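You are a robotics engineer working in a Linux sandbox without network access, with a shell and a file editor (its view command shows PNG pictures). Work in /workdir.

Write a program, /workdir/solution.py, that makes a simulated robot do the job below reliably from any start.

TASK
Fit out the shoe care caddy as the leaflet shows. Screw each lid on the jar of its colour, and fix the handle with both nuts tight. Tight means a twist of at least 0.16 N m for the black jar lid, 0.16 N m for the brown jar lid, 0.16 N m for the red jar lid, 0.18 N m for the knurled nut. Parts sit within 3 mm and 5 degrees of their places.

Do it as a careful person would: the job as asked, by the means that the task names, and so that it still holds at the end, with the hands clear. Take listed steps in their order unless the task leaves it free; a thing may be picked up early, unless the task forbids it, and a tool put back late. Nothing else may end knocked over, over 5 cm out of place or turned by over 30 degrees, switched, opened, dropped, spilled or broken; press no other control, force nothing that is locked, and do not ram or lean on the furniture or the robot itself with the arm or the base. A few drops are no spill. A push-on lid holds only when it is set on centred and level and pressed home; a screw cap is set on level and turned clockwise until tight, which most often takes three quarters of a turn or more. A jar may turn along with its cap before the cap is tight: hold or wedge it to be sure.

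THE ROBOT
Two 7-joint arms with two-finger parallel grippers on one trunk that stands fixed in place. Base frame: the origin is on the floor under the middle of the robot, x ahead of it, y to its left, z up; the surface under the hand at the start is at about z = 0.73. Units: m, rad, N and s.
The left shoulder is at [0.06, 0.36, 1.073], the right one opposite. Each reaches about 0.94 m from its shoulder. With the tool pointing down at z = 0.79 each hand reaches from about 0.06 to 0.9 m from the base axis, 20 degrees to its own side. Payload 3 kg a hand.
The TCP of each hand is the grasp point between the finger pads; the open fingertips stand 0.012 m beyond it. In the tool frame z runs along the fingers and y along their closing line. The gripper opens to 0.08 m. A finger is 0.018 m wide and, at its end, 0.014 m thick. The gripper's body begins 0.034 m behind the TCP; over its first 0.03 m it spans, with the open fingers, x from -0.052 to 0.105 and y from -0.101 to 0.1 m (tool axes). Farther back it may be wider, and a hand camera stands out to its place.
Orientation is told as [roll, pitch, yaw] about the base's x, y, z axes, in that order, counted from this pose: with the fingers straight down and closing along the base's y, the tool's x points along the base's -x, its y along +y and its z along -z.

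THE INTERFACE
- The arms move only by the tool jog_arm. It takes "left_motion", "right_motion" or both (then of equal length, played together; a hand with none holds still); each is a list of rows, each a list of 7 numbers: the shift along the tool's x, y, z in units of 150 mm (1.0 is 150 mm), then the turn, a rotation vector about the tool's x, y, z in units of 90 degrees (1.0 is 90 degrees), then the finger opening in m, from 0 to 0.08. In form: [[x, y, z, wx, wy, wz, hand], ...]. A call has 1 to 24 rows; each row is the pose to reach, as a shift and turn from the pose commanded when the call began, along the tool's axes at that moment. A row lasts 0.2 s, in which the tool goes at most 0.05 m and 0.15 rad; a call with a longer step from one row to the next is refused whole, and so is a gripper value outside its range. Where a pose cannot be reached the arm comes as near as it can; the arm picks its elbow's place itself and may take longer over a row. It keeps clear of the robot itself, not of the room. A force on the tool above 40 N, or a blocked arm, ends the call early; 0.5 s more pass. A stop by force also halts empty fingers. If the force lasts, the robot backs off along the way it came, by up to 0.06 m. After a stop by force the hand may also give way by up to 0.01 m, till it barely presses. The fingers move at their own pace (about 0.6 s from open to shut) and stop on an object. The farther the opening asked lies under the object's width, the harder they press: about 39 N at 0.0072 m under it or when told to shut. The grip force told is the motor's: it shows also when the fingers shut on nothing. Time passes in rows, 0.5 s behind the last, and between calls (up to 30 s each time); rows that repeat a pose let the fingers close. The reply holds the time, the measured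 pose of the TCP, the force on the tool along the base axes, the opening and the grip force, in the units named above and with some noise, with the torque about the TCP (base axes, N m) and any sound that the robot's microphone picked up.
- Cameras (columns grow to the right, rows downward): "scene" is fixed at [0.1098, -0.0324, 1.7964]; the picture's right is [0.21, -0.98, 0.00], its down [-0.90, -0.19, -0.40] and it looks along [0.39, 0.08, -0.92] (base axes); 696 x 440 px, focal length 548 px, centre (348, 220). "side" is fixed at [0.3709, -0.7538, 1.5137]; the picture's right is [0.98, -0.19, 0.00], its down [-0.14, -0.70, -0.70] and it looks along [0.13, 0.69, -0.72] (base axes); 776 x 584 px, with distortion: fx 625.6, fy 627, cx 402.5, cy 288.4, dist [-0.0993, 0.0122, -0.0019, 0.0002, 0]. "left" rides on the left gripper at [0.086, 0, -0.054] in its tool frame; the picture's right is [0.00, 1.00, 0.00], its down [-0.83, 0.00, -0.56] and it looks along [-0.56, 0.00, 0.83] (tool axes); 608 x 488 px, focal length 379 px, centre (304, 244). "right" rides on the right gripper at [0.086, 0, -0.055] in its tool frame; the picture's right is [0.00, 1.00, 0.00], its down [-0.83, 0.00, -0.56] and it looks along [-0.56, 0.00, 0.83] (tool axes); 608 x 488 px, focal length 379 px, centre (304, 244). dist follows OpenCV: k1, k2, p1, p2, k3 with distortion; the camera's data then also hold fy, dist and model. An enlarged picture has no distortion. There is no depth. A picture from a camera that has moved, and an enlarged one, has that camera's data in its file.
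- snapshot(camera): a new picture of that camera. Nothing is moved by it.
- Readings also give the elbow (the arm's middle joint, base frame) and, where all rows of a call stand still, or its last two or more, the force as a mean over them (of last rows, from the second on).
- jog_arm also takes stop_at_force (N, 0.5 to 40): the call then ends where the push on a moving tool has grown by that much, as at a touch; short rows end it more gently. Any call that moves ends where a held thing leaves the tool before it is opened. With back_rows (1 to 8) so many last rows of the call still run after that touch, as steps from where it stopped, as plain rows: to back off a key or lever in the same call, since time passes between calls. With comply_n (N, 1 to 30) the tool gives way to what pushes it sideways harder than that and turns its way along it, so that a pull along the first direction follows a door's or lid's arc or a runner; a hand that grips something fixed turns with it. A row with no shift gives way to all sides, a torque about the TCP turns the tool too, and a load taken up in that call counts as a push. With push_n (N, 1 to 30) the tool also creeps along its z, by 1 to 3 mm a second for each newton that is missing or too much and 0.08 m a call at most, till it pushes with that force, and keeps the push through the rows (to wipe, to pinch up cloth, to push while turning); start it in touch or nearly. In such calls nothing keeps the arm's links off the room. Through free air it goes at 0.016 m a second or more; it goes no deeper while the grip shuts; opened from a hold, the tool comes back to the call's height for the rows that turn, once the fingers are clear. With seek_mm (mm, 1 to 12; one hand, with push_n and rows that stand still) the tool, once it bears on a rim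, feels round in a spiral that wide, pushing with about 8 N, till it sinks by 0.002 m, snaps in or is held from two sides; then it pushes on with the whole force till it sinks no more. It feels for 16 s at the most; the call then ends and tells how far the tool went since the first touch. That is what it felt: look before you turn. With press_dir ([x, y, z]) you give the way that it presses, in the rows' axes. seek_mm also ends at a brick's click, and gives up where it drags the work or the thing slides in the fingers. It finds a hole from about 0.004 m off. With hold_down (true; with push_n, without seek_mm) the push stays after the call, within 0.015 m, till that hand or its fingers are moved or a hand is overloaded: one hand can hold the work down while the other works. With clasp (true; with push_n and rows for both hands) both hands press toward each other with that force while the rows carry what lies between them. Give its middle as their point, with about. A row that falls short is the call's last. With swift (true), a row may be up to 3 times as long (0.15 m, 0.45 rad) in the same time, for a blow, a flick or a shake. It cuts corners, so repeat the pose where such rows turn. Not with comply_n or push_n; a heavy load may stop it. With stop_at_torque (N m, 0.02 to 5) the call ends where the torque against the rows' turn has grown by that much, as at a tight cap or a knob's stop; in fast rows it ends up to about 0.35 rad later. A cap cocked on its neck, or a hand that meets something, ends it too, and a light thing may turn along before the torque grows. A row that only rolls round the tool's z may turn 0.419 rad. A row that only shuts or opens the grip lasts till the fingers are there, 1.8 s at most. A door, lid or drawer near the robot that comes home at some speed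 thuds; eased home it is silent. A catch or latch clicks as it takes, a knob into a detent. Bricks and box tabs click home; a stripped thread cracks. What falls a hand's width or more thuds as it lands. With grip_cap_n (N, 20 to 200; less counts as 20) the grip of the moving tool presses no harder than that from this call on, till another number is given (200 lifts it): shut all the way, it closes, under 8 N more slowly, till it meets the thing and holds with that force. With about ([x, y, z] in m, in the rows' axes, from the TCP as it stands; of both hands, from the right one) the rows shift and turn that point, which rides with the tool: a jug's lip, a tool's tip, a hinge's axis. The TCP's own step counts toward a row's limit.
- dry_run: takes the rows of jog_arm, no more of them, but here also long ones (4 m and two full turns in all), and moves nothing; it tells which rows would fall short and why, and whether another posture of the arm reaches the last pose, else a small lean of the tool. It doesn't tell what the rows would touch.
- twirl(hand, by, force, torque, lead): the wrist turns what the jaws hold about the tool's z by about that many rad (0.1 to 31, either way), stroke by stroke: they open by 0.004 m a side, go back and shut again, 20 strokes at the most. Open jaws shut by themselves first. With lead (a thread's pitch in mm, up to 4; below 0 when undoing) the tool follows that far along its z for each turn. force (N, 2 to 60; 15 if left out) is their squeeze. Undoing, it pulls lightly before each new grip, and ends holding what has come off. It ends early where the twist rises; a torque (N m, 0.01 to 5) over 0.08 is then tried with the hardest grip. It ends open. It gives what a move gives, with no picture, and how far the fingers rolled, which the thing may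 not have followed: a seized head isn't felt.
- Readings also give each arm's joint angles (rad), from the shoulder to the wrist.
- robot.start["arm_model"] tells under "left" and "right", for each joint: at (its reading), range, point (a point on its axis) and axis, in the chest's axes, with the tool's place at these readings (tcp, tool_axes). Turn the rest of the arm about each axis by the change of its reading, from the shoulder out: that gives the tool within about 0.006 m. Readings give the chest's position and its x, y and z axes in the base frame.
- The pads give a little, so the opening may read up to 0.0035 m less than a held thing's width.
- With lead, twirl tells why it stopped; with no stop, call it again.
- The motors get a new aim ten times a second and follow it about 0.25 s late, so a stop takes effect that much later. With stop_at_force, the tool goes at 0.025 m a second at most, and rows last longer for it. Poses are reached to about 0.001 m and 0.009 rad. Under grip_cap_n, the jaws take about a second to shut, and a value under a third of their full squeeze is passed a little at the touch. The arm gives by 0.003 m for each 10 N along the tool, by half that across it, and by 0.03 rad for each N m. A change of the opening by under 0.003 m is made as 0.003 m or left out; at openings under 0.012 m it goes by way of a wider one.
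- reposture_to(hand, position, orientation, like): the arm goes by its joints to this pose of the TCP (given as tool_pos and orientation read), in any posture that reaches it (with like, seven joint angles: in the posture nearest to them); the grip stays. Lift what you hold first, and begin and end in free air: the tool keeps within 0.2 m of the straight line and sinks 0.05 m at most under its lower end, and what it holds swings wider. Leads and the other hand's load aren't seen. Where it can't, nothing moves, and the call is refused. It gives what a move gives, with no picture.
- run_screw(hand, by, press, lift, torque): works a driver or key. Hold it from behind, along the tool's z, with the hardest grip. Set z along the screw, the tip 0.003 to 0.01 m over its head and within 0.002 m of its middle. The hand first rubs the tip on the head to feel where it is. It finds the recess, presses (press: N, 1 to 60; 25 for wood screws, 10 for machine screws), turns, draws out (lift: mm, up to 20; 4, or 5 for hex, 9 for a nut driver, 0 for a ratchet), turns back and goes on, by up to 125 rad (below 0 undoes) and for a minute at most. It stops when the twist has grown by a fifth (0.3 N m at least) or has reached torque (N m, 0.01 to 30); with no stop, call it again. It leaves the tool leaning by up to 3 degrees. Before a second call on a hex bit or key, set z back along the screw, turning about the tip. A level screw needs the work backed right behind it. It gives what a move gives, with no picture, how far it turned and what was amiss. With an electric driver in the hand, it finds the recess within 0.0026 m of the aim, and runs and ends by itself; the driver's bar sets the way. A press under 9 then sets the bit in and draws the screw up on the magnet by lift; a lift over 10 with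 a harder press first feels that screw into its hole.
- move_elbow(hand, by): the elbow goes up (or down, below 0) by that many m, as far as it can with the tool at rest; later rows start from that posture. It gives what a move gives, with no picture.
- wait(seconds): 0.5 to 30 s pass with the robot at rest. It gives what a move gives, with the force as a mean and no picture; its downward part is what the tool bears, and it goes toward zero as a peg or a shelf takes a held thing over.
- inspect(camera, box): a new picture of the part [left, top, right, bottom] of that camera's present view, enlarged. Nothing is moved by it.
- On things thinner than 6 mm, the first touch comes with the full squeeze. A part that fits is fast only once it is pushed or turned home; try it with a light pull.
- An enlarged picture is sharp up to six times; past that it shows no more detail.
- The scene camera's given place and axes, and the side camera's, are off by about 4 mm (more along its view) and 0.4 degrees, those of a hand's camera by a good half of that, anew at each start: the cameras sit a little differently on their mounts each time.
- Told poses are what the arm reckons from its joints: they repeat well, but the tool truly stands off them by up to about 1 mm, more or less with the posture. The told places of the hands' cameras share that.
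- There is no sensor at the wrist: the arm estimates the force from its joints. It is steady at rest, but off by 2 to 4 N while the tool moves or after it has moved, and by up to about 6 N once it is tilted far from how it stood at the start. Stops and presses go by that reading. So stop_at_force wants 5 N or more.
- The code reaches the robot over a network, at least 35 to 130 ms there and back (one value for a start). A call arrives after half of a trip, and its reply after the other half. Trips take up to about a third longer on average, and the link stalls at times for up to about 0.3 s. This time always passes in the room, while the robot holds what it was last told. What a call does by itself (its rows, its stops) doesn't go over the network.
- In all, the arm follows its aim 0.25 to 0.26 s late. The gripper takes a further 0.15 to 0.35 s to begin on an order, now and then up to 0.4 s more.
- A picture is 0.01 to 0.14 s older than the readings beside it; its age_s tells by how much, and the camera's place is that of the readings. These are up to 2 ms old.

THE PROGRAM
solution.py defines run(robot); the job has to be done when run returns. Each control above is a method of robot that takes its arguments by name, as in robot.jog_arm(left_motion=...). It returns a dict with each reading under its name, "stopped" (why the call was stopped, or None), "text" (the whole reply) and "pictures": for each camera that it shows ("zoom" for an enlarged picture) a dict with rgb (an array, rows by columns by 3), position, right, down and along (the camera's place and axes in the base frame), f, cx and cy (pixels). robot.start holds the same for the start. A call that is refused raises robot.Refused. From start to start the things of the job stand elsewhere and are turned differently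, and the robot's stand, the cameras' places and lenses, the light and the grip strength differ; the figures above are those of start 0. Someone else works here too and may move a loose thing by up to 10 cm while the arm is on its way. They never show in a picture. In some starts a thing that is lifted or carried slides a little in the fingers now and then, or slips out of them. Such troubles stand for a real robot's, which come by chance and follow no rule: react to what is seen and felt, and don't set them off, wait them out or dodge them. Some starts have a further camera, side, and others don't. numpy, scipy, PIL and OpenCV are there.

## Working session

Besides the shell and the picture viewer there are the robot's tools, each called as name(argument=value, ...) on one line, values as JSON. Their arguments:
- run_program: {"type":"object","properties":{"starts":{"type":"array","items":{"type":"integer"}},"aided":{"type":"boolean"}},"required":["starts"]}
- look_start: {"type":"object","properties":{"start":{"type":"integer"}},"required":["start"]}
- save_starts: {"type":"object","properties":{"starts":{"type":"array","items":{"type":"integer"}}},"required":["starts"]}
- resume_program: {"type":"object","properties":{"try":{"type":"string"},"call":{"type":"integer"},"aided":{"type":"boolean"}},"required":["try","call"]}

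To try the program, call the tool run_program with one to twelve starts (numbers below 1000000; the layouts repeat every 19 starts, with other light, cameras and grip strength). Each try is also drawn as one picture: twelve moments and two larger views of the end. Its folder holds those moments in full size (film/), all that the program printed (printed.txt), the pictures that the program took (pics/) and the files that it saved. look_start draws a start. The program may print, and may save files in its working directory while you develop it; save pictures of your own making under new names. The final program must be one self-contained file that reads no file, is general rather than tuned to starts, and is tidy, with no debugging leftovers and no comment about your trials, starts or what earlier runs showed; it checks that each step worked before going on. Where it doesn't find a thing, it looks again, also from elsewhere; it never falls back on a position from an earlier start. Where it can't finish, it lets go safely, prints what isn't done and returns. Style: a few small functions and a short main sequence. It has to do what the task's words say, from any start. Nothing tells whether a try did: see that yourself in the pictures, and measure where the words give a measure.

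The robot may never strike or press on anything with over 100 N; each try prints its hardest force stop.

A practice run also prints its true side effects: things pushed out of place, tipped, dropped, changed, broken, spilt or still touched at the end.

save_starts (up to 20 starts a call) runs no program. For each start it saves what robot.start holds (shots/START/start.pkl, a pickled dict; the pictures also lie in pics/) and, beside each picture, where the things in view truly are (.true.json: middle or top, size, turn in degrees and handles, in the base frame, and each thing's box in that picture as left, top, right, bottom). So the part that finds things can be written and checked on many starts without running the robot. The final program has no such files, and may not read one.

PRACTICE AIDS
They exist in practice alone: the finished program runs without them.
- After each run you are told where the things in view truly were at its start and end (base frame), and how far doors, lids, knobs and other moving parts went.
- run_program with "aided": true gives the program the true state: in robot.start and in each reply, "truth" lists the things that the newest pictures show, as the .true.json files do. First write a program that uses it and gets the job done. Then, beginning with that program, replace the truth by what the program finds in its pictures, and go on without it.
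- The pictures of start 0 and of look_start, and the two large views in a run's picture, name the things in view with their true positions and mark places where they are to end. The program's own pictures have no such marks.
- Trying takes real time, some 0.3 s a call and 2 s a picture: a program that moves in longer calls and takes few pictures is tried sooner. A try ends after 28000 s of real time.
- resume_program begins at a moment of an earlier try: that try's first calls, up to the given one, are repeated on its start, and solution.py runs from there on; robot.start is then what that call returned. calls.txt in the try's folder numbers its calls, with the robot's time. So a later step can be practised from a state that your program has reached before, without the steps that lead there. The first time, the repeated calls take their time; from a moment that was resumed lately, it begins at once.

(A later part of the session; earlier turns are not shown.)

```bash
cd /workdir; cat src/c_parts.py src/d_vision.py src/e_hand.py
```

```text
def caddy_shape():
    """Origin under its middle, x to the back, y to the left."""
    solids, plain = [box(7.3, 62.6, 30.5, 35.5, 8, 39.5)], [box(-71.2, 71.2, -151.2, 151.2, 0, 8)]
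    for side in (-1, 1):
        end = (0, side * 143.4)
        solids += [box(side * 62.6, side * 71.2, -135.6, 135.6, 0, 40), prism(outline(142.4, 15.6), 0, 40, end),
                   prism(outline(67.2, 15.6), 40, 75.2, end, outline(37.4, 15.6)),
                   prism(outline(37.4, 15.6), 75.2, 118.2, end, outline(30, 15.6)), prism(disc(5.6), 118.2, 142.2, end)]
        solids += [box(x - 1.5, x + 1.5, side * 131.6, side * 135.6, 8, 38) for x in (-0.4, 8.4)]
    solids += [box(-62.6, -58.6, y + rib - 1.5, y + rib + 1.5, 8, 38) for y in (-69, 0, 69) for rib in (-4.4, 4.4)]
    return Shape(solids, plain=plain, spacing=0.004)


@functools.cache
def fingers(opening):
    """Both fingers in the tool frame; the opening in whole mm."""
    solids = []
    for side in (-1, 1):
        slabs = [at_height(outline(width, thick), z, (0, side * (opening + thick) / 2))
                 for z, width, thick in ((-34, 21, 26), (-9, 18, 17), (TIP * 1000, 18, 14))]
        solids += [Solid(*slabs[:2]), Solid(*slabs[1:])]
    return Shape(solids)


TIP = 0.012
PALM = Shape([Solid(*(at_height(outline(*size), z) for z, size in ((-105, (64, 204, 20)), (-64, (48, 206, 20)), (-34, (38, 204, 18))))),
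              box(-52, -25, -20, 20, -85, -47), box(74, 110, -13, 13, -85, -47), box(25, 80, -6, 6, -95, -68),
              prism(disc(100), -310, -105)], spacing=0.005)
CADDY = caddy_shape()
LONG = Shape([prism(outline(5, 269.5), 0, 44)]
             + [box(-6.4, -2.5, y + rib - 1.4, y + rib + 1.4, 0, 30) for y in (-69, 0, 69) for rib in (-4.4, 4.4)])
SHORT = Shape([prism(outline(62.6, 5), 0, 44)], spacing=0.002)
JAR = Shape([turned((51, 0), (54.7, 2.2), (54.7, 35.7)), prism(disc(49), 35.7, 50)],
            [ring(disc(43.6), 50), ring(disc(54.8), 6, facing=0), ring(disc(54.8), 32, facing=0)])
LID = Shape([turned((56.3, 0), (54, 13.9))], [ring(disc(51.5), 0, facing=-1)])
SPONGE = Shape([prism(outline(56, 56, 8.5), 0, 48)], [ring(outline(56, 56, 8.5), 22.5, facing=0)])
SQUEEZED = Shape([prism(outline(56, 36.5, 8.5), 0, 48)], [ring(outline(56, 36.5, 8.5), 22.5, facing=0)])
BRUSH = Shape([Solid(*(at_height(outline(48 - cut, 156 - cut, 18 - cut / 2), z) for z, cut in ((24, 0), (41, 0), (45, 8))))],
              plain=[prism(outline(40, 144, 14), 0, 24)])
BLOCK = Shape([prism(outline(48.2, 94), 0, 44)], [ring(disc(12.8), 44, (0, y)) for y in (-33, 0, 33)])
DAUBER = Shape([turned((8.6, 0), (11.6, 2), (11.6, 72)), turned((6, 66.2), (22.7, 74.5), (22.7, 81))], plain=[prism(disc(21), 81, 96)],
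               spacing=0.002, under=6)
HANDLE = Shape([prism(outline(25.8, 310.6), 0, 14)], [ring(disc(7.6), 7 + 7 * up, (0, y), up) for y in (-143.4, 143.4) for up in (-1, 1)])
NUT = Shape([turned((25.2, 5.7), (25.2, 14.4), (22, 16)), prism(disc(14.6), 0, 5.7)], [ring(disc(6.2), 16), ring(disc(6.2), 0, facing=-1)],
            spacing=0.002)
BOARD = Shape([box(-214, 106, -390, 390, -11, 0)], spacing=0.004)
RACKS = Shape([box(-194, -166, -355, -205, 0, 25), box(-112, -78, -302, -192, 0, 13), box(-138, -112, -110, -88, 0, 13), box(-138, -112, 88, 110, 0, 13)])
WALLS = [box(170, 600, -900, 900, 530, 900), box(-600, 600, 580, 900, -11, 900)]
ROOM = Shape([prism(outline(240, 540), -11, 260, (280, 215), outline(90, 540) + [75, 0]), *WALLS], spacing=0.1)
TABLE = Shape([box(-260, 600, -900, 640, -60, -11), *WALLS], spacing=0.1)
TINTS = {"black": (-0.15, 0.28), "brown": (0.25, -0.02), "red": (0.85, 0.35), "sponge": (-0.7, 0.87), "nut": (0.08, -0.8)}
Hold = collections.namedtuple("Hold", "cost T width gape")


def from_above(height, width, yaws=(0,), leans=(0,), shifts=((0, 0),)):
    """Holds with the fingertips reaching down to this height on a part."""
    return [Hold(2 * abs(lean) + np.hypot(x, y) / 50, pose([x / 1000, y / 1000, height / 1000 + TIP * np.cos(lean) + 0.009 * abs(np.sin(lean))],
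                                                           downward(yaw, lean)), width / 1000, (width + 14) / 1000)
            for yaw in yaws for lean in leans for x, y in shifts]


def all_round(axis, width, *centres):
    """Holds from every side that close along the part's x, y or z axis (0, 1, 2) on one of these points.

    The fingertips reach well past the point, just past it, or with a corner only."""
    frames = [turn(np.cross([0, 1, 0], np.eye(3)[axis]) * np.pi / 2) @ downward(yaw, lean)
              for yaw in (0, np.pi) for lean in np.arange(24) * np.pi / 12]
    return [Hold(1 + 0.004 * np.hypot(*centre[:2]) + 0.05 * (10 - bite + abs(side)),
                 pose(np.array(centre) / 1000, R) @ pose([side / 1000, 0, bite / 1000 - TIP]), width / 1000, (width + 8) / 1000)
            for centre in centres for R in frames for side, bite in ((0, 10), (0, 5), (0, 1.5), (8, 1), (-8, 1))]


class Part:
    """A thing to be fitted. It looks the same after a turn by 1 / `sides`, and belongs at `spot` in the caddy's frame.

    One of its `holds` takes it to `drop` mm over that spot, or till it touches; the `spare` ones serve when it lies badly.
    It counts as in place within `slack` mm, and as seen where more than the share `proof` of its edges show."""

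    def __init__(self, name, shape, sides, spot, drop, slack, holds, spare, on=None):
        self.name, self.shape, self.sides, self.holds, self.spare, self.on = name, shape, sides, holds, spare, on
        self.tint = TINTS.get(name.split()[0])
        self.turns = [pose([0, 0, 0], turn(UP * 2 * np.pi * k / sides)) for k in range(sides)]
        if shape in (SHORT, HANDLE):
            self.turns += [about(shape.middle, [np.pi, 0, 0]) @ S for S in self.turns]
        self.spot, self.drop, self.slack = pose(np.array(spot) / 1000), drop / 1000, slack / 1000
        self.T, self.sure, self.inside = None, False, False
        self.proof = 0.5 if shape is DAUBER else 0.62


def kit():
    """The parts in the order of the leaflet."""
    across, leans, along = (np.pi / 2,), (0, -0.2, 0.2, -0.4, 0.4), [(0, 0), (0, -12), (0, 12)]

    def bar(width, height, z, *ys):
        return all_round(0, width, *((0, y, z) for y in ys)) + all_round(2, height, *((0, y, height / 2) for y in ys))

    jars = [Part(f"{colour} jar", JAR, 24, (-30.5, y, 8), 4, 5, from_above(41, 49, leans=leans),
                 all_round(1, 55, (0, 0, 12), (0, 0, 27)) + all_round(2, 50, (22, 0, 25)))
            for colour, y in (("black", 103.5), ("brown", 34.5), ("red", -34.5))]
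    block = Part("dauber block", BLOCK, 2, (34.5, 85.5, 8), 9, 1.5, from_above(36, 48, across, leans, along), bar(48, 44, 22, 0, 25))
    return [Part("long divider", LONG, 1, (4, 0, 8), -1.5, 2.5, from_above(32, 5, (np.pi / 2, -np.pi / 2)),
                 bar(5, 44, 8, -100, -35, 35, 100) + bar(5, 44, 38, 0) + all_round(0, 5, *((0, y, 36) for y in (-100, -35, 35, 100)))),
            *(Part("short divider", SHORT, 2, (-30.5, y, 8), -1.5, 2.5,
                   from_above(30, 5, (0,), (0, -0.15, 0.15), [(x, 0) for x in (0, -8, -14, 8, 14)]),
                   all_round(0, 63, (0, 0, 10), (0, 0, 22)) + all_round(2, 44, (0, 0, 22), (20, 0, 22))
                   + all_round(1, 5, (0, 0, 8), (22, 0, 8), (22, 0, 22))) for y in (69, 0, -69)),
            *jars,
            *(Part(jar.name.replace("jar", "lid"), LID, 36, 1000 * jar.spot[:3, 3] + 38.7 * UP, 3.5, 1.8, from_above(7.5, 55),
                   all_round(1, 55, (0, 0, 7)) + all_round(2, 14, (22, 0, 7)), jar) for jar in jars),
            Part("sponge", SPONGE, 4, (-30.5, -103.5, 8), 7, 1.8, from_above(38, 56, leans=leans), all_round(1, 56, (0, 0, 16), (0, 0, 32))),
            Part("brush", BRUSH, 2, (34.5, -52.5, 8), 11, 1.8, from_above(34, 48, across, leans, along), bar(48, 45, 33, 0, 40)),
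            block,
            *(Part(f"{colour} dauber", DAUBER, 24, (34.5, y, 20), -1.5, 2.2, from_above(72, 22, leans=leans),
                   all_round(1, 22, (0, 0, 78)) + all_round(1, 12, (0, 0, 25), (0, 0, 55)), block)
              for colour, y in (("black", 118.5), ("brown", 85.5), ("red", 52.5))),
            Part("handle", HANDLE, 2, (0, 0, 118.2), -1.5, 3, from_above(2, 26, across, leans), bar(26, 14, 7, 0, 60)),
            *(Part("nut", NUT, 24, (0, y, 132.2), 6.5, 3, from_above(5, 25), all_round(1, 25, (0, 0, 10), (0, 0, 13.5)) + all_round(2, 16, (0, 0, 8)))
              for y in (143.4, -143.4))]


# ---------------------------------------------------------------- seeing

MOUNT = pose([0.086, 0, -0.0547], Rotation.from_matrix([[0, -0.8266, -0.5628], [1, 0, 0], [0, -0.5628, 0.8266]]).as_matrix())


class View:
    """A picture with the pose of its camera; `screens` are shapes with poses that may hide things in it.

    `former` is an earlier view from the same pose, if there is one."""

    def __init__(self, picture, correction=np.eye(4), screens=(), wood=(0, 0)):
        axes = Rotation.from_matrix(np.c_[picture["right"], picture["down"], picture["along"]]).as_matrix()
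        self.told = pose(picture["position"], axes)
        self.T = self.told @ correction
        self.f, self.centre = picture["f"], np.array([picture["cx"], picture["cy"]]) - 0.5
        self.size = np.array(picture["rgb"].shape[1::-1])
        self.levels = [cv2.GaussianBlur(picture["rgb"].astype(np.float32), (0, 0), 0.7)]
        self.screens, self.wood, self.former = list(screens), wood, None

    def on_tool(self, screens):
        """The same view, with further screens, in the frame of the hand that carries the camera."""
        view, back = copy.copy(self), MOUNT @ inv(self.told)
        view.T, view.screens = back @ self.T, [(shape, back @ T) for shape, T in self.screens + screens]
        return view

    def pixels(self, points):
        local = place(inv(self.T), points)
        return self.centre + self.f * local[..., :2] / np.maximum(local[..., 2:], 1e-4)

    def sample(self, pixels, level=0):
        while len(self.levels) <= level:
            self.levels.append(cv2.pyrDown(self.levels[-1]))
        grid = np.clip(pixels / 2 ** level, -9, 9999).reshape(len(pixels), -1, 2).astype(np.float32)
        values = cv2.remap(self.levels[level], grid, None, cv2.INTER_CUBIC, borderMode=cv2.BORDER_REPLICATE)
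        return values.reshape(*pixels.shape[:-1], 3)

    def tints(self, points):
        """Log ratios of red and of blue to green, less those of the wooden board."""
        logs = np.log(np.maximum(self.sample(self.pixels(points)), 0) + 4)
        return logs[..., ::2] - logs[..., 1:2] - np.float32(self.wood)

    def shows(self, points, others=()):
        pixels = self.pixels(points)
        seen = np.all((pixels > 4) & (pixels < self.size - 5), 1)
        for shape, T in [*self.screens, *others]:
            seen[seen] = ~shape.hides(place(inv(T), points[seen]), place(inv(T), self.T[:3, 3]))
        return seen

    def edges(self, points, tangents, reach):
        """Look across predicted edges, about `reach` metres far, for the picture's own.

        Gives for each the plane through the camera and the edge found (its normal in the camera's axes)
        and how plain that edge is (0 to 1)."""
        pixels = self.pixels(points)
        along = unit(self.pixels(points + 1e-4 * tangents) - pixels)
        across = along[:, ::-1] * [-1, 1]
        span = max(reach * self.f / np.median(place(inv(self.T), points)[:, 2]), 1.2)
        level = int(np.clip(np.log2(span / 3), 0, 4))
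        step = 2 ** level * (0.5 if span < 4 else 1)
        offsets = np.arange(-np.ceil(1.6 * span / step) - 2, np.ceil(1.6 * span / step) + 3) * step
        beside = np.array([-2, -1, 0, 1, 2]) * 2 ** level * 1.2
        values = self.sample(pixels[:, None, None] + offsets[:, None, None] * across[:, None, None]
                             + beside[:, None] * along[:, None, None], level)
        profile = values.mean(2)
        slope = np.linalg.norm(profile[:, 2:] - profile[:, :-2], axis=2) * 2 ** level / (2 * step)
        askew = np.linalg.norm(values[:, 2:-2, 3:].mean(2) - values[:, 2:-2, :2].mean(2), axis=2) / 3.6
        before, peak, after, offsets = slope[:, :-2], slope[:, 1:-1], slope[:, 2:], offsets[2:-2]
        plain = peak ** 2 / (peak ** 2 + 4 * askew ** 2 + 3.0 ** 2) * (peak >= before) * (peak >= after)
        plain *= np.sqrt(peak / (peak.max(1, keepdims=True) + 1e-6))
        pick = np.arange(len(points)), np.argmax(plain * np.exp(-0.5 * (offsets / span) ** 2), 1)
        bend = np.minimum(before[pick] - 2 * peak[pick] + after[pick], -1e-6)
        away = offsets[pick[1]] + step * np.clip(0.5 * (before[pick] - after[pick]) / bend, -1, 1)
        found = (pixels + away[:, None] * across - self.centre) / self.f
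        return np.c_[across, -np.sum(across * found, 1)], plain[pick]


def observe(shape, T, view, reach, others=()):
    """Edge points of a shape (in its own frame) and what the view shows for them; None if hardly any is in view."""
    index = shape.contour(place(inv(T), view.T[:3, 3]))
    index = index[view.shows(place(T, shape.points[index]), others)]
    if len(index) < 6:
        return None
    return shape.points[index], *view.edges(place(T, shape.points[index]), shape.tangents[index] @ T[:3, :3].T, reach)


def fit(shape, guess, views, reach, spread, others=(), mount=None, hinge=None):
    """The pose near `guess` at which the shape's edges lie on those in the views, and the share of them that do.

    `spread` tells how far off the guess may be in place and in turn about the shape's point `hinge` (two numbers, or six).
    With `mount`, the like for the camera on its hand, the views are corrected as well."""
    T, share, slip, hinge = guess, 0.0, np.zeros(6), shape.middle if hinge is None else hinge
    stiffness = 1 / np.r_[np.repeat(spread, 6 // len(spread)), np.repeat(mount or (1e-9, 1e-9), 3)] ** 2
    for reach in np.geomspace(reach, 0.0004, 3 + int(1.5 * np.log2(reach / 0.0004))):
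        seen = [(view, *found) for view in views for found in [observe(shape, T, view, reach, others)] if found]
        if not seen:
            return T, 0.0
        points, lines, plain = (np.concatenate([found[column] for found in seen]) for column in (1, 2, 3))
        for _ in range(4):
            local = np.vstack([place(inv(view.T) @ T, spots) for view, spots, *_ in seen])
            planes = np.vstack([normals @ view.T[:3, :3].T for view, _, normals, _ in seen])
            noise = np.hypot(0.5 * local[:, 2] / np.hstack([np.full(len(spots), view.f) for view, spots, *_ in seen]), 0.00012)
            miss = np.sum(lines * local, 1)
            slopes = np.c_[planes, np.cross((points - hinge) @ T[:3, :3].T, planes), -lines, np.cross(lines, local)]
            weight = plain / (1 + (miss / np.maximum(0.6 * reach, 1.5 * noise)) ** 2) ** 2 / np.maximum(noise, reach / 2) ** 2 / 4
            gone = np.r_[place(T, hinge) - place(guess, hinge), turn_of(T[:3, :3] @ guess[:3, :3].T), slip]
            step = -np.linalg.solve(slopes.T @ (slopes * weight[:, None]) + np.diag(stiffness), slopes.T @ (weight * miss) + stiffness * gone)
            T, slip = moved(about(place(T, hinge), step[3:6]) @ T, step[:3]), slip + step[6:]
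            for view in views if mount else ():
                view.T = view.T @ pose(step[6:9], turn(step[9:]))
        share = np.mean(np.minimum(1.5 * plain, 1) * np.exp(-0.5 * (miss / (2 * noise)) ** 2))
    return T, share


def refit(shape, guess, views, firm, free, others=(), hinge=None):
    """Fit with the `firm` spread, unless the `free` one makes the edges agree plainly better."""
    near, far = (fit(shape, guess, views, min(2 * spread[0], 0.006), spread, others, hinge=hinge) for spread in (firm, free))
    return far if far[1] > near[1] + (0.15 if shape is DAUBER else 0.07) else near


# ---------------------------------------------------------------- hands

ALOFT = 0.97
GIVE = 0.00033  # how far the arm yields along the tool, in m per N
PARKED = {"left": pose([0.42, 0.34, 1.25], DOWN), "right": pose([0.33, -0.66, 1.12], DOWN)}


def body(T, opening):
    """A hand as an obstacle."""
    return [(fingers(round(opening * 1000)), T), (PALM, T)]


def clearance(T, opening, obstacles, limit=0.012):
    """How near the hand at this pose comes to the obstacles (shapes with poses)."""
    least = limit
    for mine, _ in body(T, opening):
        for shape, S in obstacles:
            M = inv(T) @ S
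            if np.linalg.norm(place(M, shape.middle) - mine.middle) < shape.radius + mine.radius + limit:
                least = shape.gap(place(inv(M), mine.cloud), mine.gap(place(M, shape.cloud), least))
    return least


def vantage(target, distance, yaw, pitch):
    """The tool pose at which the target shows in the picture, clear of the fingers."""
    R = downward(yaw, pitch)
    return pose(target - R @ place(MOUNT, distance * unit(np.array([0, -0.12, 1]))), R)


def back(T, distance):
    return T @ pose([0, 0, -distance])


def at_least(T, height):
    return moved(T, UP * max(height - T[2, 3], 0))


class Hand(Arm):
    """An arm whose tool pose is kept in step with that of its camera; `held` is the pose of its load in the tool frame."""

    def __init__(self, robot, side):
        super().__init__(robot, side)
        self.correction, self.wood, self.surveyed, self.shunned = np.eye(4), (0, 0), [], []
        self.held, self.width = None, 0.0

    def travel(self, goal, jaws=None):
        """Take the empty hand up, across and down to a pose."""
        if self.T[2, 3] < ALOFT - 0.03 or jaws is not None:
            self.jog(at_least(self.T, ALOFT), jaws)
        try:
            self.swing(at_least(goal, ALOFT))
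        except self.robot.Refused:
            self.swing(pose([0.52, self.points[0, 1] / 3, 1.05], DOWN))
            self.swing(at_least(goal, ALOFT))
        if self.reply["stopped"] or self.jog(goal, rest=1):
            raise Trouble(f"the {self.side} arm was stopped on its way: {self.reply['stopped']}")

    def look(self):
        view = View(self.robot.snapshot(camera=self.side)["pictures"][self.side], self.correction, wood=self.wood)
        self.T = view.told @ inv(MOUNT)
        self.offset = inv(self.told) @ self.T
        view.screens = body(self.T, self.opening)[:1]
        return view

    def outlooks(self, target, distance, board):
        """Tool poses that show a place from several sides; where the arm cannot get to one, it leans more or stays farther off."""
        way = 1 if self.side == "right" else -1
        for yaw, pitch in ((-1.1, 0), (0, 0.5), (0, 0), (1.2, 0), (2.4, 0.1)):
            changes = itertools.product((1, 1.25), (pitch, 0.25, 0.7 - pitch / 5), (0, -0.3, 0.3))
            options = (at_least(vantage(target, far * distance, way * yaw + extra, lean), ALOFT - 0.02) for far, lean, extra in changes)
            yield from itertools.islice((T for T in options if clearance(T, 0.08, [(ROOM, board)]) > 0
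                                         and self.posture(at_least(T, ALOFT))[1] < 2.5), 1)

    def look_round(self, target, distance, board):
        views = []
        for goal in self.outlooks(target, distance, board):
            with contextlib.suppress(Trouble, self.robot.Refused):
                self.travel(goal)
                views.append(self.look())
                views[-1].screens.append((RACKS, board))
        return views

    def look_again(self):
        """The survey's views, taken anew."""
        views = []
        for former in self.surveyed:
            self.travel(former.told @ inv(MOUNT), None if views else 0.08)
            views.append(self.look())
            views[-1].former, views[-1].screens[1:] = former, former.screens[1:]
        return views

    def release(self, opening):
        """Open the fingers; first only just, so that what they held cannot spring aside."""
        ajar = self.opening + 0.002
        self.jog([self.T] * 3, [ajar, ajar, min(max(opening, ajar + 0.003), 0.08)], rest=1)

    def bearing(self, tare, push):
        """The pose to tell the hand so that it presses straight down with this force; `tare` is its reading in free air."""
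        return moved(self.aim, GIVE * (self.force - tare - UP * push))

    def settle(self, goal, within=0.0002):
        """Creep up to a pose till the readings agree with it."""
        for _ in range(3):
            self.jog(goal, rest=1)
            if np.linalg.norm(goal[:3, 3] - self.T[:3, 3]) < within and np.linalg.norm(turn_of(goal[:3, :3] @ self.T[:3, :3].T)) < 10 * within:
                break
```

```bash
cd /workdir; cat src/f_find.py
```

```text
# ---------------------------------------------------------------- finding things

def likeness(tints, tint):
    return np.exp(-np.sum((tints - np.float32(tint)) ** 2, -1) / (2 * 0.25 ** 2))


def grain(image):
    """For each pixel a vector as long as its squared contrast, at twice the angle of its gradient from the first axis."""
    image = np.log(np.maximum(image, 0) + 15)
    first_axis, second_axis = cv2.Sobel(image, -1, 0, 1), cv2.Sobel(image, -1, 1, 0)
    return np.sum(first_axis ** 2 - second_axis ** 2, 2), 2 * np.sum(first_axis * second_axis, 2)


class Sweep:
    """What the views agree on in space: level grids, one over the other, of edges in eight directions and of tints."""
    CELL, LAYER = 0.003, 0.0055

    def __init__(self, views, low, high):
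        self.views, self.low, self.layers = views, np.array(low), []
        self.size = np.ceil((np.array(high) - low)[:2] / self.CELL).astype(int)
        self.grid = np.dstack([*np.mgrid[:2 * self.size[0], :2 * self.size[1]] - 0.5, np.zeros(2 * self.size)]) * self.CELL / 2 + low

    def layer(self, points):
        total, count = np.zeros((8 + len(TINTS), *self.size), np.float32), 0.3
        for view in self.views:
            coarse = points[4::8, 4::8]
            seen = view.shows(coarse.reshape(-1, 3)).reshape(coarse.shape[:2]).astype(np.float32)
            if seen.any():
                seen, tints = cv2.resize(cv2.erode(seen, None), self.size[::-1]), view.tints(points[::2, ::2])
                total += seen * np.array([*self.directions(view, points), *(likeness(tints, tint) for tint in TINTS.values())])
                count = count + seen
        return total / np.maximum(count, 2.3)

    def volume(self, count):
        """The lowest layers, so many of them."""
        self.layers += [self.layer(self.grid + UP * k * self.LAYER) for k in range(len(self.layers), count)]
        return np.stack(self.layers[:count], 1)

    @staticmethod
    def directions(view, points):
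        a, b = grain(view.sample(view.pixels(points)))
        power = np.hypot(a, b) + 1e-6
        strength = power / (power + 0.12) * np.sqrt(power / cv2.dilate(power, np.ones((3, 3))))
        maps = [strength * np.maximum(-(a * np.cos(angle) + b * np.sin(angle)) / power, 0) ** 2 for angle in np.arange(8, dtype=np.float32) * np.pi / 4]
        maps = np.array([cv2.dilate(one, np.ones((4, 4)))[1::2, 1::2] for one in maps])
        return maps - maps.mean(0)

    def votes(self, shape, yaws, tint):
        """For an upright shape turned by each yaw, the cells that speak for it: their grid, layer, x and y, from under its middle."""
        index = shape.contour(shape.middle + UP)
        index = index[np.abs(shape.tangents[index, 2]) < 0.6]
        index = index[np.linspace(0, len(index) - 1, 60).astype(int)]
        points, tangents = np.vstack([shape.points[index], np.repeat(shape.crown, 2 * bool(tint), 0)]), shape.tangents[index]
        for yaw in yaws:
            T = resting(shape, turn(UP * yaw))
            grids = np.round((np.arctan2(tangents[:, 1], tangents[:, 0]) + yaw) * 8 / np.pi) % 8
            grids = np.r_[grids, [8 + list(TINTS.values()).index(tint) for _ in points[len(index):]]]
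            yield T, np.c_[grids, np.round(place(T, points) / [self.CELL, self.CELL, self.LAYER])[:, [2, 0, 1]]].astype(int)

    def search(self, shape, yaws, floors, tint=None):
        """Poses, best first, for an upright shape turned by one of the yaws and standing on one of the lowest layers."""
        rim, (width, length) = int(shape.radius / self.CELL) + 2, self.size
        volume = np.pad(self.volume(floors + 1 + int(shape.high[2] / self.LAYER)), ((0, 0), (0, 1), (rim, rim), (rim, rim)))
        best, which, poses = np.full((floors, *self.size), -99.0, np.float32), np.zeros((floors, *self.size), int), []
        for T, votes in self.votes(shape, yaws, tint):
            score = np.zeros_like(best)
            for grid, z, x, y in votes + [0, 0, rim, rim]:
                score += volume[grid, z:z + floors, x:x + width, y:y + length]
            which[score > best], best = len(poses), np.maximum(best, score)
            poses.append(T)
        peaks = np.argwhere(best == maximum_filter(best, 5))
        return [moved(poses[which[z, x, y]], self.low + [x * self.CELL, y * self.CELL, z * self.LAYER])
                for z, x, y in peaks[np.argsort(-best[tuple(peaks.T)])[:150]]]


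def resting(shape, R):
    """The pose at which a shape so turned rests on the origin."""
    return pose([*-(R @ shape.middle)[:2], -(shape.cloud @ R[2]).min()], R)


def raised(direction):
    """The least turn that makes a direction point up."""
    return turn(unit(np.cross(direction, UP) + [1e-9, 0, 0]) * np.arccos(np.clip(direction[2], -1, 1)))


def spacing(shape, T, others):
    """How far a shape at this pose stays from the nearest of the others, up to 0.01 m; below 0, how deep it enters."""
    def gap(one, other, M):
        return -0.01 if other.gap(place(M, one.core), 0.001) < 0 else other.gap(place(M, one.cloud), 0.01)

    return min([0.01] + [min(gap(shape, other, inv(S) @ T), gap(other, shape, inv(T) @ S)) for other, S in others
                         if np.linalg.norm(place(S, other.middle) - place(T, shape.middle)) < other.radius + shape.radius + 0.01])


def nearest(views, point, others):
    """The views that show a place best."""
    views = [view for view in views if view.shows(point[None] + UP * 0.01, others[:1])[0]]
    return sorted(views, key=lambda view: np.linalg.norm(view.T[:3, 3] - point))[:10]


def judge(part, guess, views, others):
    """How well edges and colour bear out the part near a guess (0 to 1; less if tilted or in few views), and its pose."""
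    views = nearest(views, place(guess, part.shape.middle), others)
    T, share = fit(part.shape, guess, views, 0.005, (0.01, 0.25), others) if len(views) > 1 else (guess, 0.0)
    share, crown = share * min(0.6 + 0.1 * len(views), 1), place(T, part.shape.crown)
    facing = [view for view in views if part.shape in (LID, DAUBER) or unit(view.T[:3, 3] - crown[0]) @ T[:3, 2] > 0.4]
    tints = [view.tints(crown[seen]) for view in facing for seen in [view.shows(crown, others)] if seen.any()]
    if part.tint and tints and part.tint != max(TINTS.values(), key=lambda tint: likeness(np.median(np.vstack(tints), 0), tint)):
        share *= 0.55
    return 0.0 if spacing(part.shape, T, others) < -0.003 else share - min(3 * (1 - T[2, 2]), 0.03), T


def climb(part, best, views, others):
    """Better a judged pose that is nearly right by trying it turned this way and that."""
    before = 0.3
    while before + 0.02 < best[0] < 0.65:
        before, T = best
        swings = 0.35 * np.array([[0, 0, 0], [1, 0, 0], [-1, 0, 0], [0, 1, 0], [0, -1, 0]])
        best = max([best] + [judge(part, about(place(T, part.shape.middle), swing) @ T, views, others) for swing in swings], key=first)
    if part.shape is LONG and best[0] > 0.4:
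        T = levelled(best[1], part.shape.middle) if tilt(best[1]) < 0.2 else best[1]
        flips = [T @ about(0.022 * UP, np.pi * axis) for axis in np.vstack([np.zeros(3), np.eye(3)])]
        best = max([judge(part, T @ pose([x, 0, 0]), views, others) for T in flips for x in (-0.004, 0, 0.004)
                    if T[2, 2] > -0.9], key=first)
    return best


def locate(part, sweep, others):
    """The best score and pose for a part that stands about upright."""
    yaws = np.linspace(0, 2 * np.pi / part.sides, int(np.ceil(2 * np.pi * part.shape.radius / 0.008 / part.sides)), endpoint=False)
    guesses = (T for T in sweep.search(part.shape, yaws, 3, part.tint) if spacing(part.shape, T, others) > -0.006)
    judged = [(0.0, None)]
    for guess in itertools.islice(guesses, 40 if part.shape is SHORT else 12):
        judged.append(judge(part, guess, sweep.views, others))
        if judged[-1][0] > 0.68:
            return climb(part, judged[-1], sweep.views, others)
    return max((climb(part, best, sweep.views, others) for best in sorted(judged, key=first)[-3:]), key=first)


# ---------------------------------------------------------------- finding what has fallen

def strokes(image):
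    """How strong an edge runs through each pixel, for eight directions."""
    a, b = grain(image)
    power, direction = np.sqrt(np.hypot(a, b)), np.round(np.arctan2(-b, a) * 4 / np.pi) % 8
    return np.array([power * (direction == k) for k in range(8)])


def widened(maps, size):
    """Let each direction's map reach to its neighbours, in the picture and in direction."""
    maps = np.maximum(maps, np.maximum(np.roll(maps, 1, 0), np.roll(maps, -1, 0)))
    return np.array([cv2.dilate(one, np.ones((size, size))) for one in maps])


def expected(view, things):
    """The strokes that the view's former self, the known things and the fingers account for."""
    old = np.zeros((8, *view.size[::-1]), np.float32)
    if view.former:
        corners = place(view.T, 0.12 * np.array([[-1, -1, 3], [1, -1, 3], [1, 1, 3], [-1, 1, 3]]))
        warp = cv2.getPerspectiveTransform(*(np.float32(one.pixels(corners)) for one in (view.former, view)))
        old = strokes(cv2.warpPerspective(view.former.levels[0], warp, view.size.tolist(), borderMode=cv2.BORDER_REPLICATE))
    for k, (shape, T) in enumerate(things):
        index = shape.contour(place(inv(T), view.T[:3, 3]))
        index = index[view.shows(place(T, shape.points[index]), things[:k] + things[k + 1:])]
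        for a, b in zip(*(view.pixels(place(T, shape.points[index] + way * shape.tangents[index])) for way in (-0.002, 0.002))):
            cv2.line(old[round(np.arctan2(*(b - a)[::-1]) * 8 / np.pi) % 8], *np.round([a, b]).astype(int).tolist(), 9)
    shape, T = view.screens[0]
    for solid, layer in itertools.product(shape.solids, old):
        cv2.fillConvexPoly(layer, cv2.convexHull(view.pixels(place(T, solid.corners)).round().astype(np.int32)), 9)
    return old


def news(view, things):
    """For eight directions, how many pixels it is to the nearest sharp edge that was not to be expected."""
    now = strokes(view.levels[0])
    power = now.max(0)
    fresh = now > 0.12 + 1.5 * widened(expected(view, things), 5)
    fresh &= (power > 0.8 * cv2.dilate(power, np.ones((3, 3)))) & (power > 1.5 * cv2.GaussianBlur(power, (0, 0), 3))
    _, labels, stats, _ = cv2.connectedComponentsWithStats(np.uint8(fresh.any(0)))
    maps = np.array([cv2.distanceTransform(1 - one, cv2.DIST_L2, 3) for one in widened(np.uint8(fresh & (stats[labels, 4] > 8)), 1)])
    maps = np.minimum(maps, 99) + np.maximum(4 - np.roll(maps, 4, 0), 0)
    return np.pad(maps[:, 1:-1, 1:-1], ((0, 0), (1, 1), (1, 1)), constant_values=99)


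def agreement(shape, R, middles, views, maps, blur):
    """For many turns and places at once, how much of the shape's outline lies within `blur` metres of new edges."""
    index = np.linspace(0, len(shape.points) - 1, min(int(0.4 / blur), len(shape.points))).astype(int)
    total, count = 0, 0
    for view, distances in zip(views, maps):
        M, pixels = np.float32(view.T[:3, :3].T @ R), view.pixels(middles)
        points, tangents, one, other = (M @ np.float32(rows[index].T) for rows in (shape.points - shape.middle, shape.tangents, shape.one, shape.other))
        points += np.float32(place(inv(view.T), middles))[:, :, None]
        one, other = np.sum(one * points, 1) < 0, np.sum(other * points, 1) < 0
        depth = np.maximum(points[:, 2], 0.1)
        rays = points[:, :2] / depth[:, None]
        along = tangents[:, :2] - rays * tangents[:, 2:]
        x, y = (np.clip(view.centre[k] + 0.5 + view.f * rays[:, k], 0, view.size[k] - 1).astype(int) for k in (0, 1))
        away = distances[np.round(np.arctan2(along[:, 1], along[:, 0]) * (8 / np.pi)).astype(int) % 8, y, x] * depth / view.f
        weight = ((one != other) + 0.5 * (one & other & shape.sharp[index])) * np.hypot(along[:, 0], along[:, 1])
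        total += np.sum(weight * np.maximum(1 - away / blur, 0), 1) / (np.sum(weight, 1) + 0.03 * len(index))
        count += np.all((pixels > 0) & (pixels < view.size), 1)
    return total / np.maximum(count, 0.7 * len(views))


def sightings(views, maps, centre, reach, random):
    """Points in space, within reach of a point of the board, that lie on new edges in most views."""
    points, nearest_edges = [], [distances.min(0) for distances in maps]
    for view, distances in zip(views, nearest_edges):
        pixels = np.repeat(np.argwhere(distances < 1)[:, ::-1], 4, 0)
        rays = np.c_[(pixels - view.centre) / view.f, np.ones(len(pixels))] @ view.T[:3, :3].T
        points.append(view.T[:3, 3] + rays * (centre[2] + random.uniform(-0.011, 0.11, (len(rays), 1)) - view.T[2, 3]) / rays[:, 2:])
    points = np.vstack(points)
    points = points[np.linalg.norm((points - centre)[:, :2], axis=1) < reach]
    near = sum(np.exp(-distances[tuple(np.clip(view.pixels(points), 0, view.size - 1).round().astype(int).T[::-1])] / 2)
               for view, distances in zip(views, nearest_edges))
    return points[np.argsort(-near)[:2000]]


def hunt(shape, views, maps, centre, reach):
    """Poses of every kind that put a shape on the new edges, best first: random ones, bettered by trial."""
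    random, half = np.random.default_rng(), shape.high - shape.middle
    points = sightings(views, maps, centre, reach, random)
    if len(points) < 50:
        return []
    R = Rotation.random(20000, random).as_matrix()
    middles = random.choice(points, len(R)) - np.einsum("nij,nj->ni", R, random.choice(shape.points - shape.middle, len(R)))

    def rate(R, middles, blur):
        lowest = middles[:, 2] - (R[:, 2] @ (shape.middle - shape.cloud[::9]).T).max(1) - centre[2]
        return agreement(shape, R, middles, views, maps, blur) * (lowest > -0.013 - blur) * (lowest < 0.1)

    for count, blur, rounds in ((2000, 0.012, 15), (700, 0.006, 40), (200, 0.003, 70)):
        scores = rate(R, middles, blur)
        R, middles, scores = (rows[np.argsort(-scores)[:count]] for rows in (R, middles, scores))
        for _ in range(rounds):
            steps = blur * random.uniform(0.1, 0.7, (count, 1)) * random.normal(size=(2, count, 3))
            tried = R @ Rotation.from_rotvec(steps[0] / np.sqrt(half @ half - half ** 2)).as_matrix(), middles + 0.7 * steps[1]
            trial = rate(*tried, blur)
            better = trial > scores
            R[better], middles[better], scores[better] = tried[0][better], tried[1][better], trial[better]
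    return [pose(middles[k] - R[k] @ shape.middle, R[k]) for k in np.argsort(-scores)]


def distinct(part, guesses):
    """The poses that differ from all before them."""
    kept = []
    for T in guesses:
        marks = np.array([place(T @ S, [part.shape.low, part.shape.middle, part.shape.high]) for S in part.turns])
        if all(np.abs(marks - other).max((1, 2)).min() > 0.008 for other in kept):
            kept.append(marks[0])
            yield T


def turn_over(part, best, views, others):
    """Try a judged pose on the part's other sides too; of those that score much alike, take the one that explains most edges."""
    count = 8 if part.sides > 4 else 4
    swings = [turn(UP * 2 * np.pi * k / count) @ [angle, 0, 0] for k in range(count) for angle in np.arange(2, count + 1, 2) * np.pi / count]
    judged = [best] + [judge(part, best[1] @ about(part.shape.middle, swing), views, others) for swing in swings]
    alike = [(score, T) for score, T in judged if score > max(judged, key=first)[0] - 0.06]
    return max(alike, key=lambda one: (one[0] - 0.4) * sum(len(part.shape.contour(place(inv(one[1]), view.T[:3, 3]))) for view in views))
```

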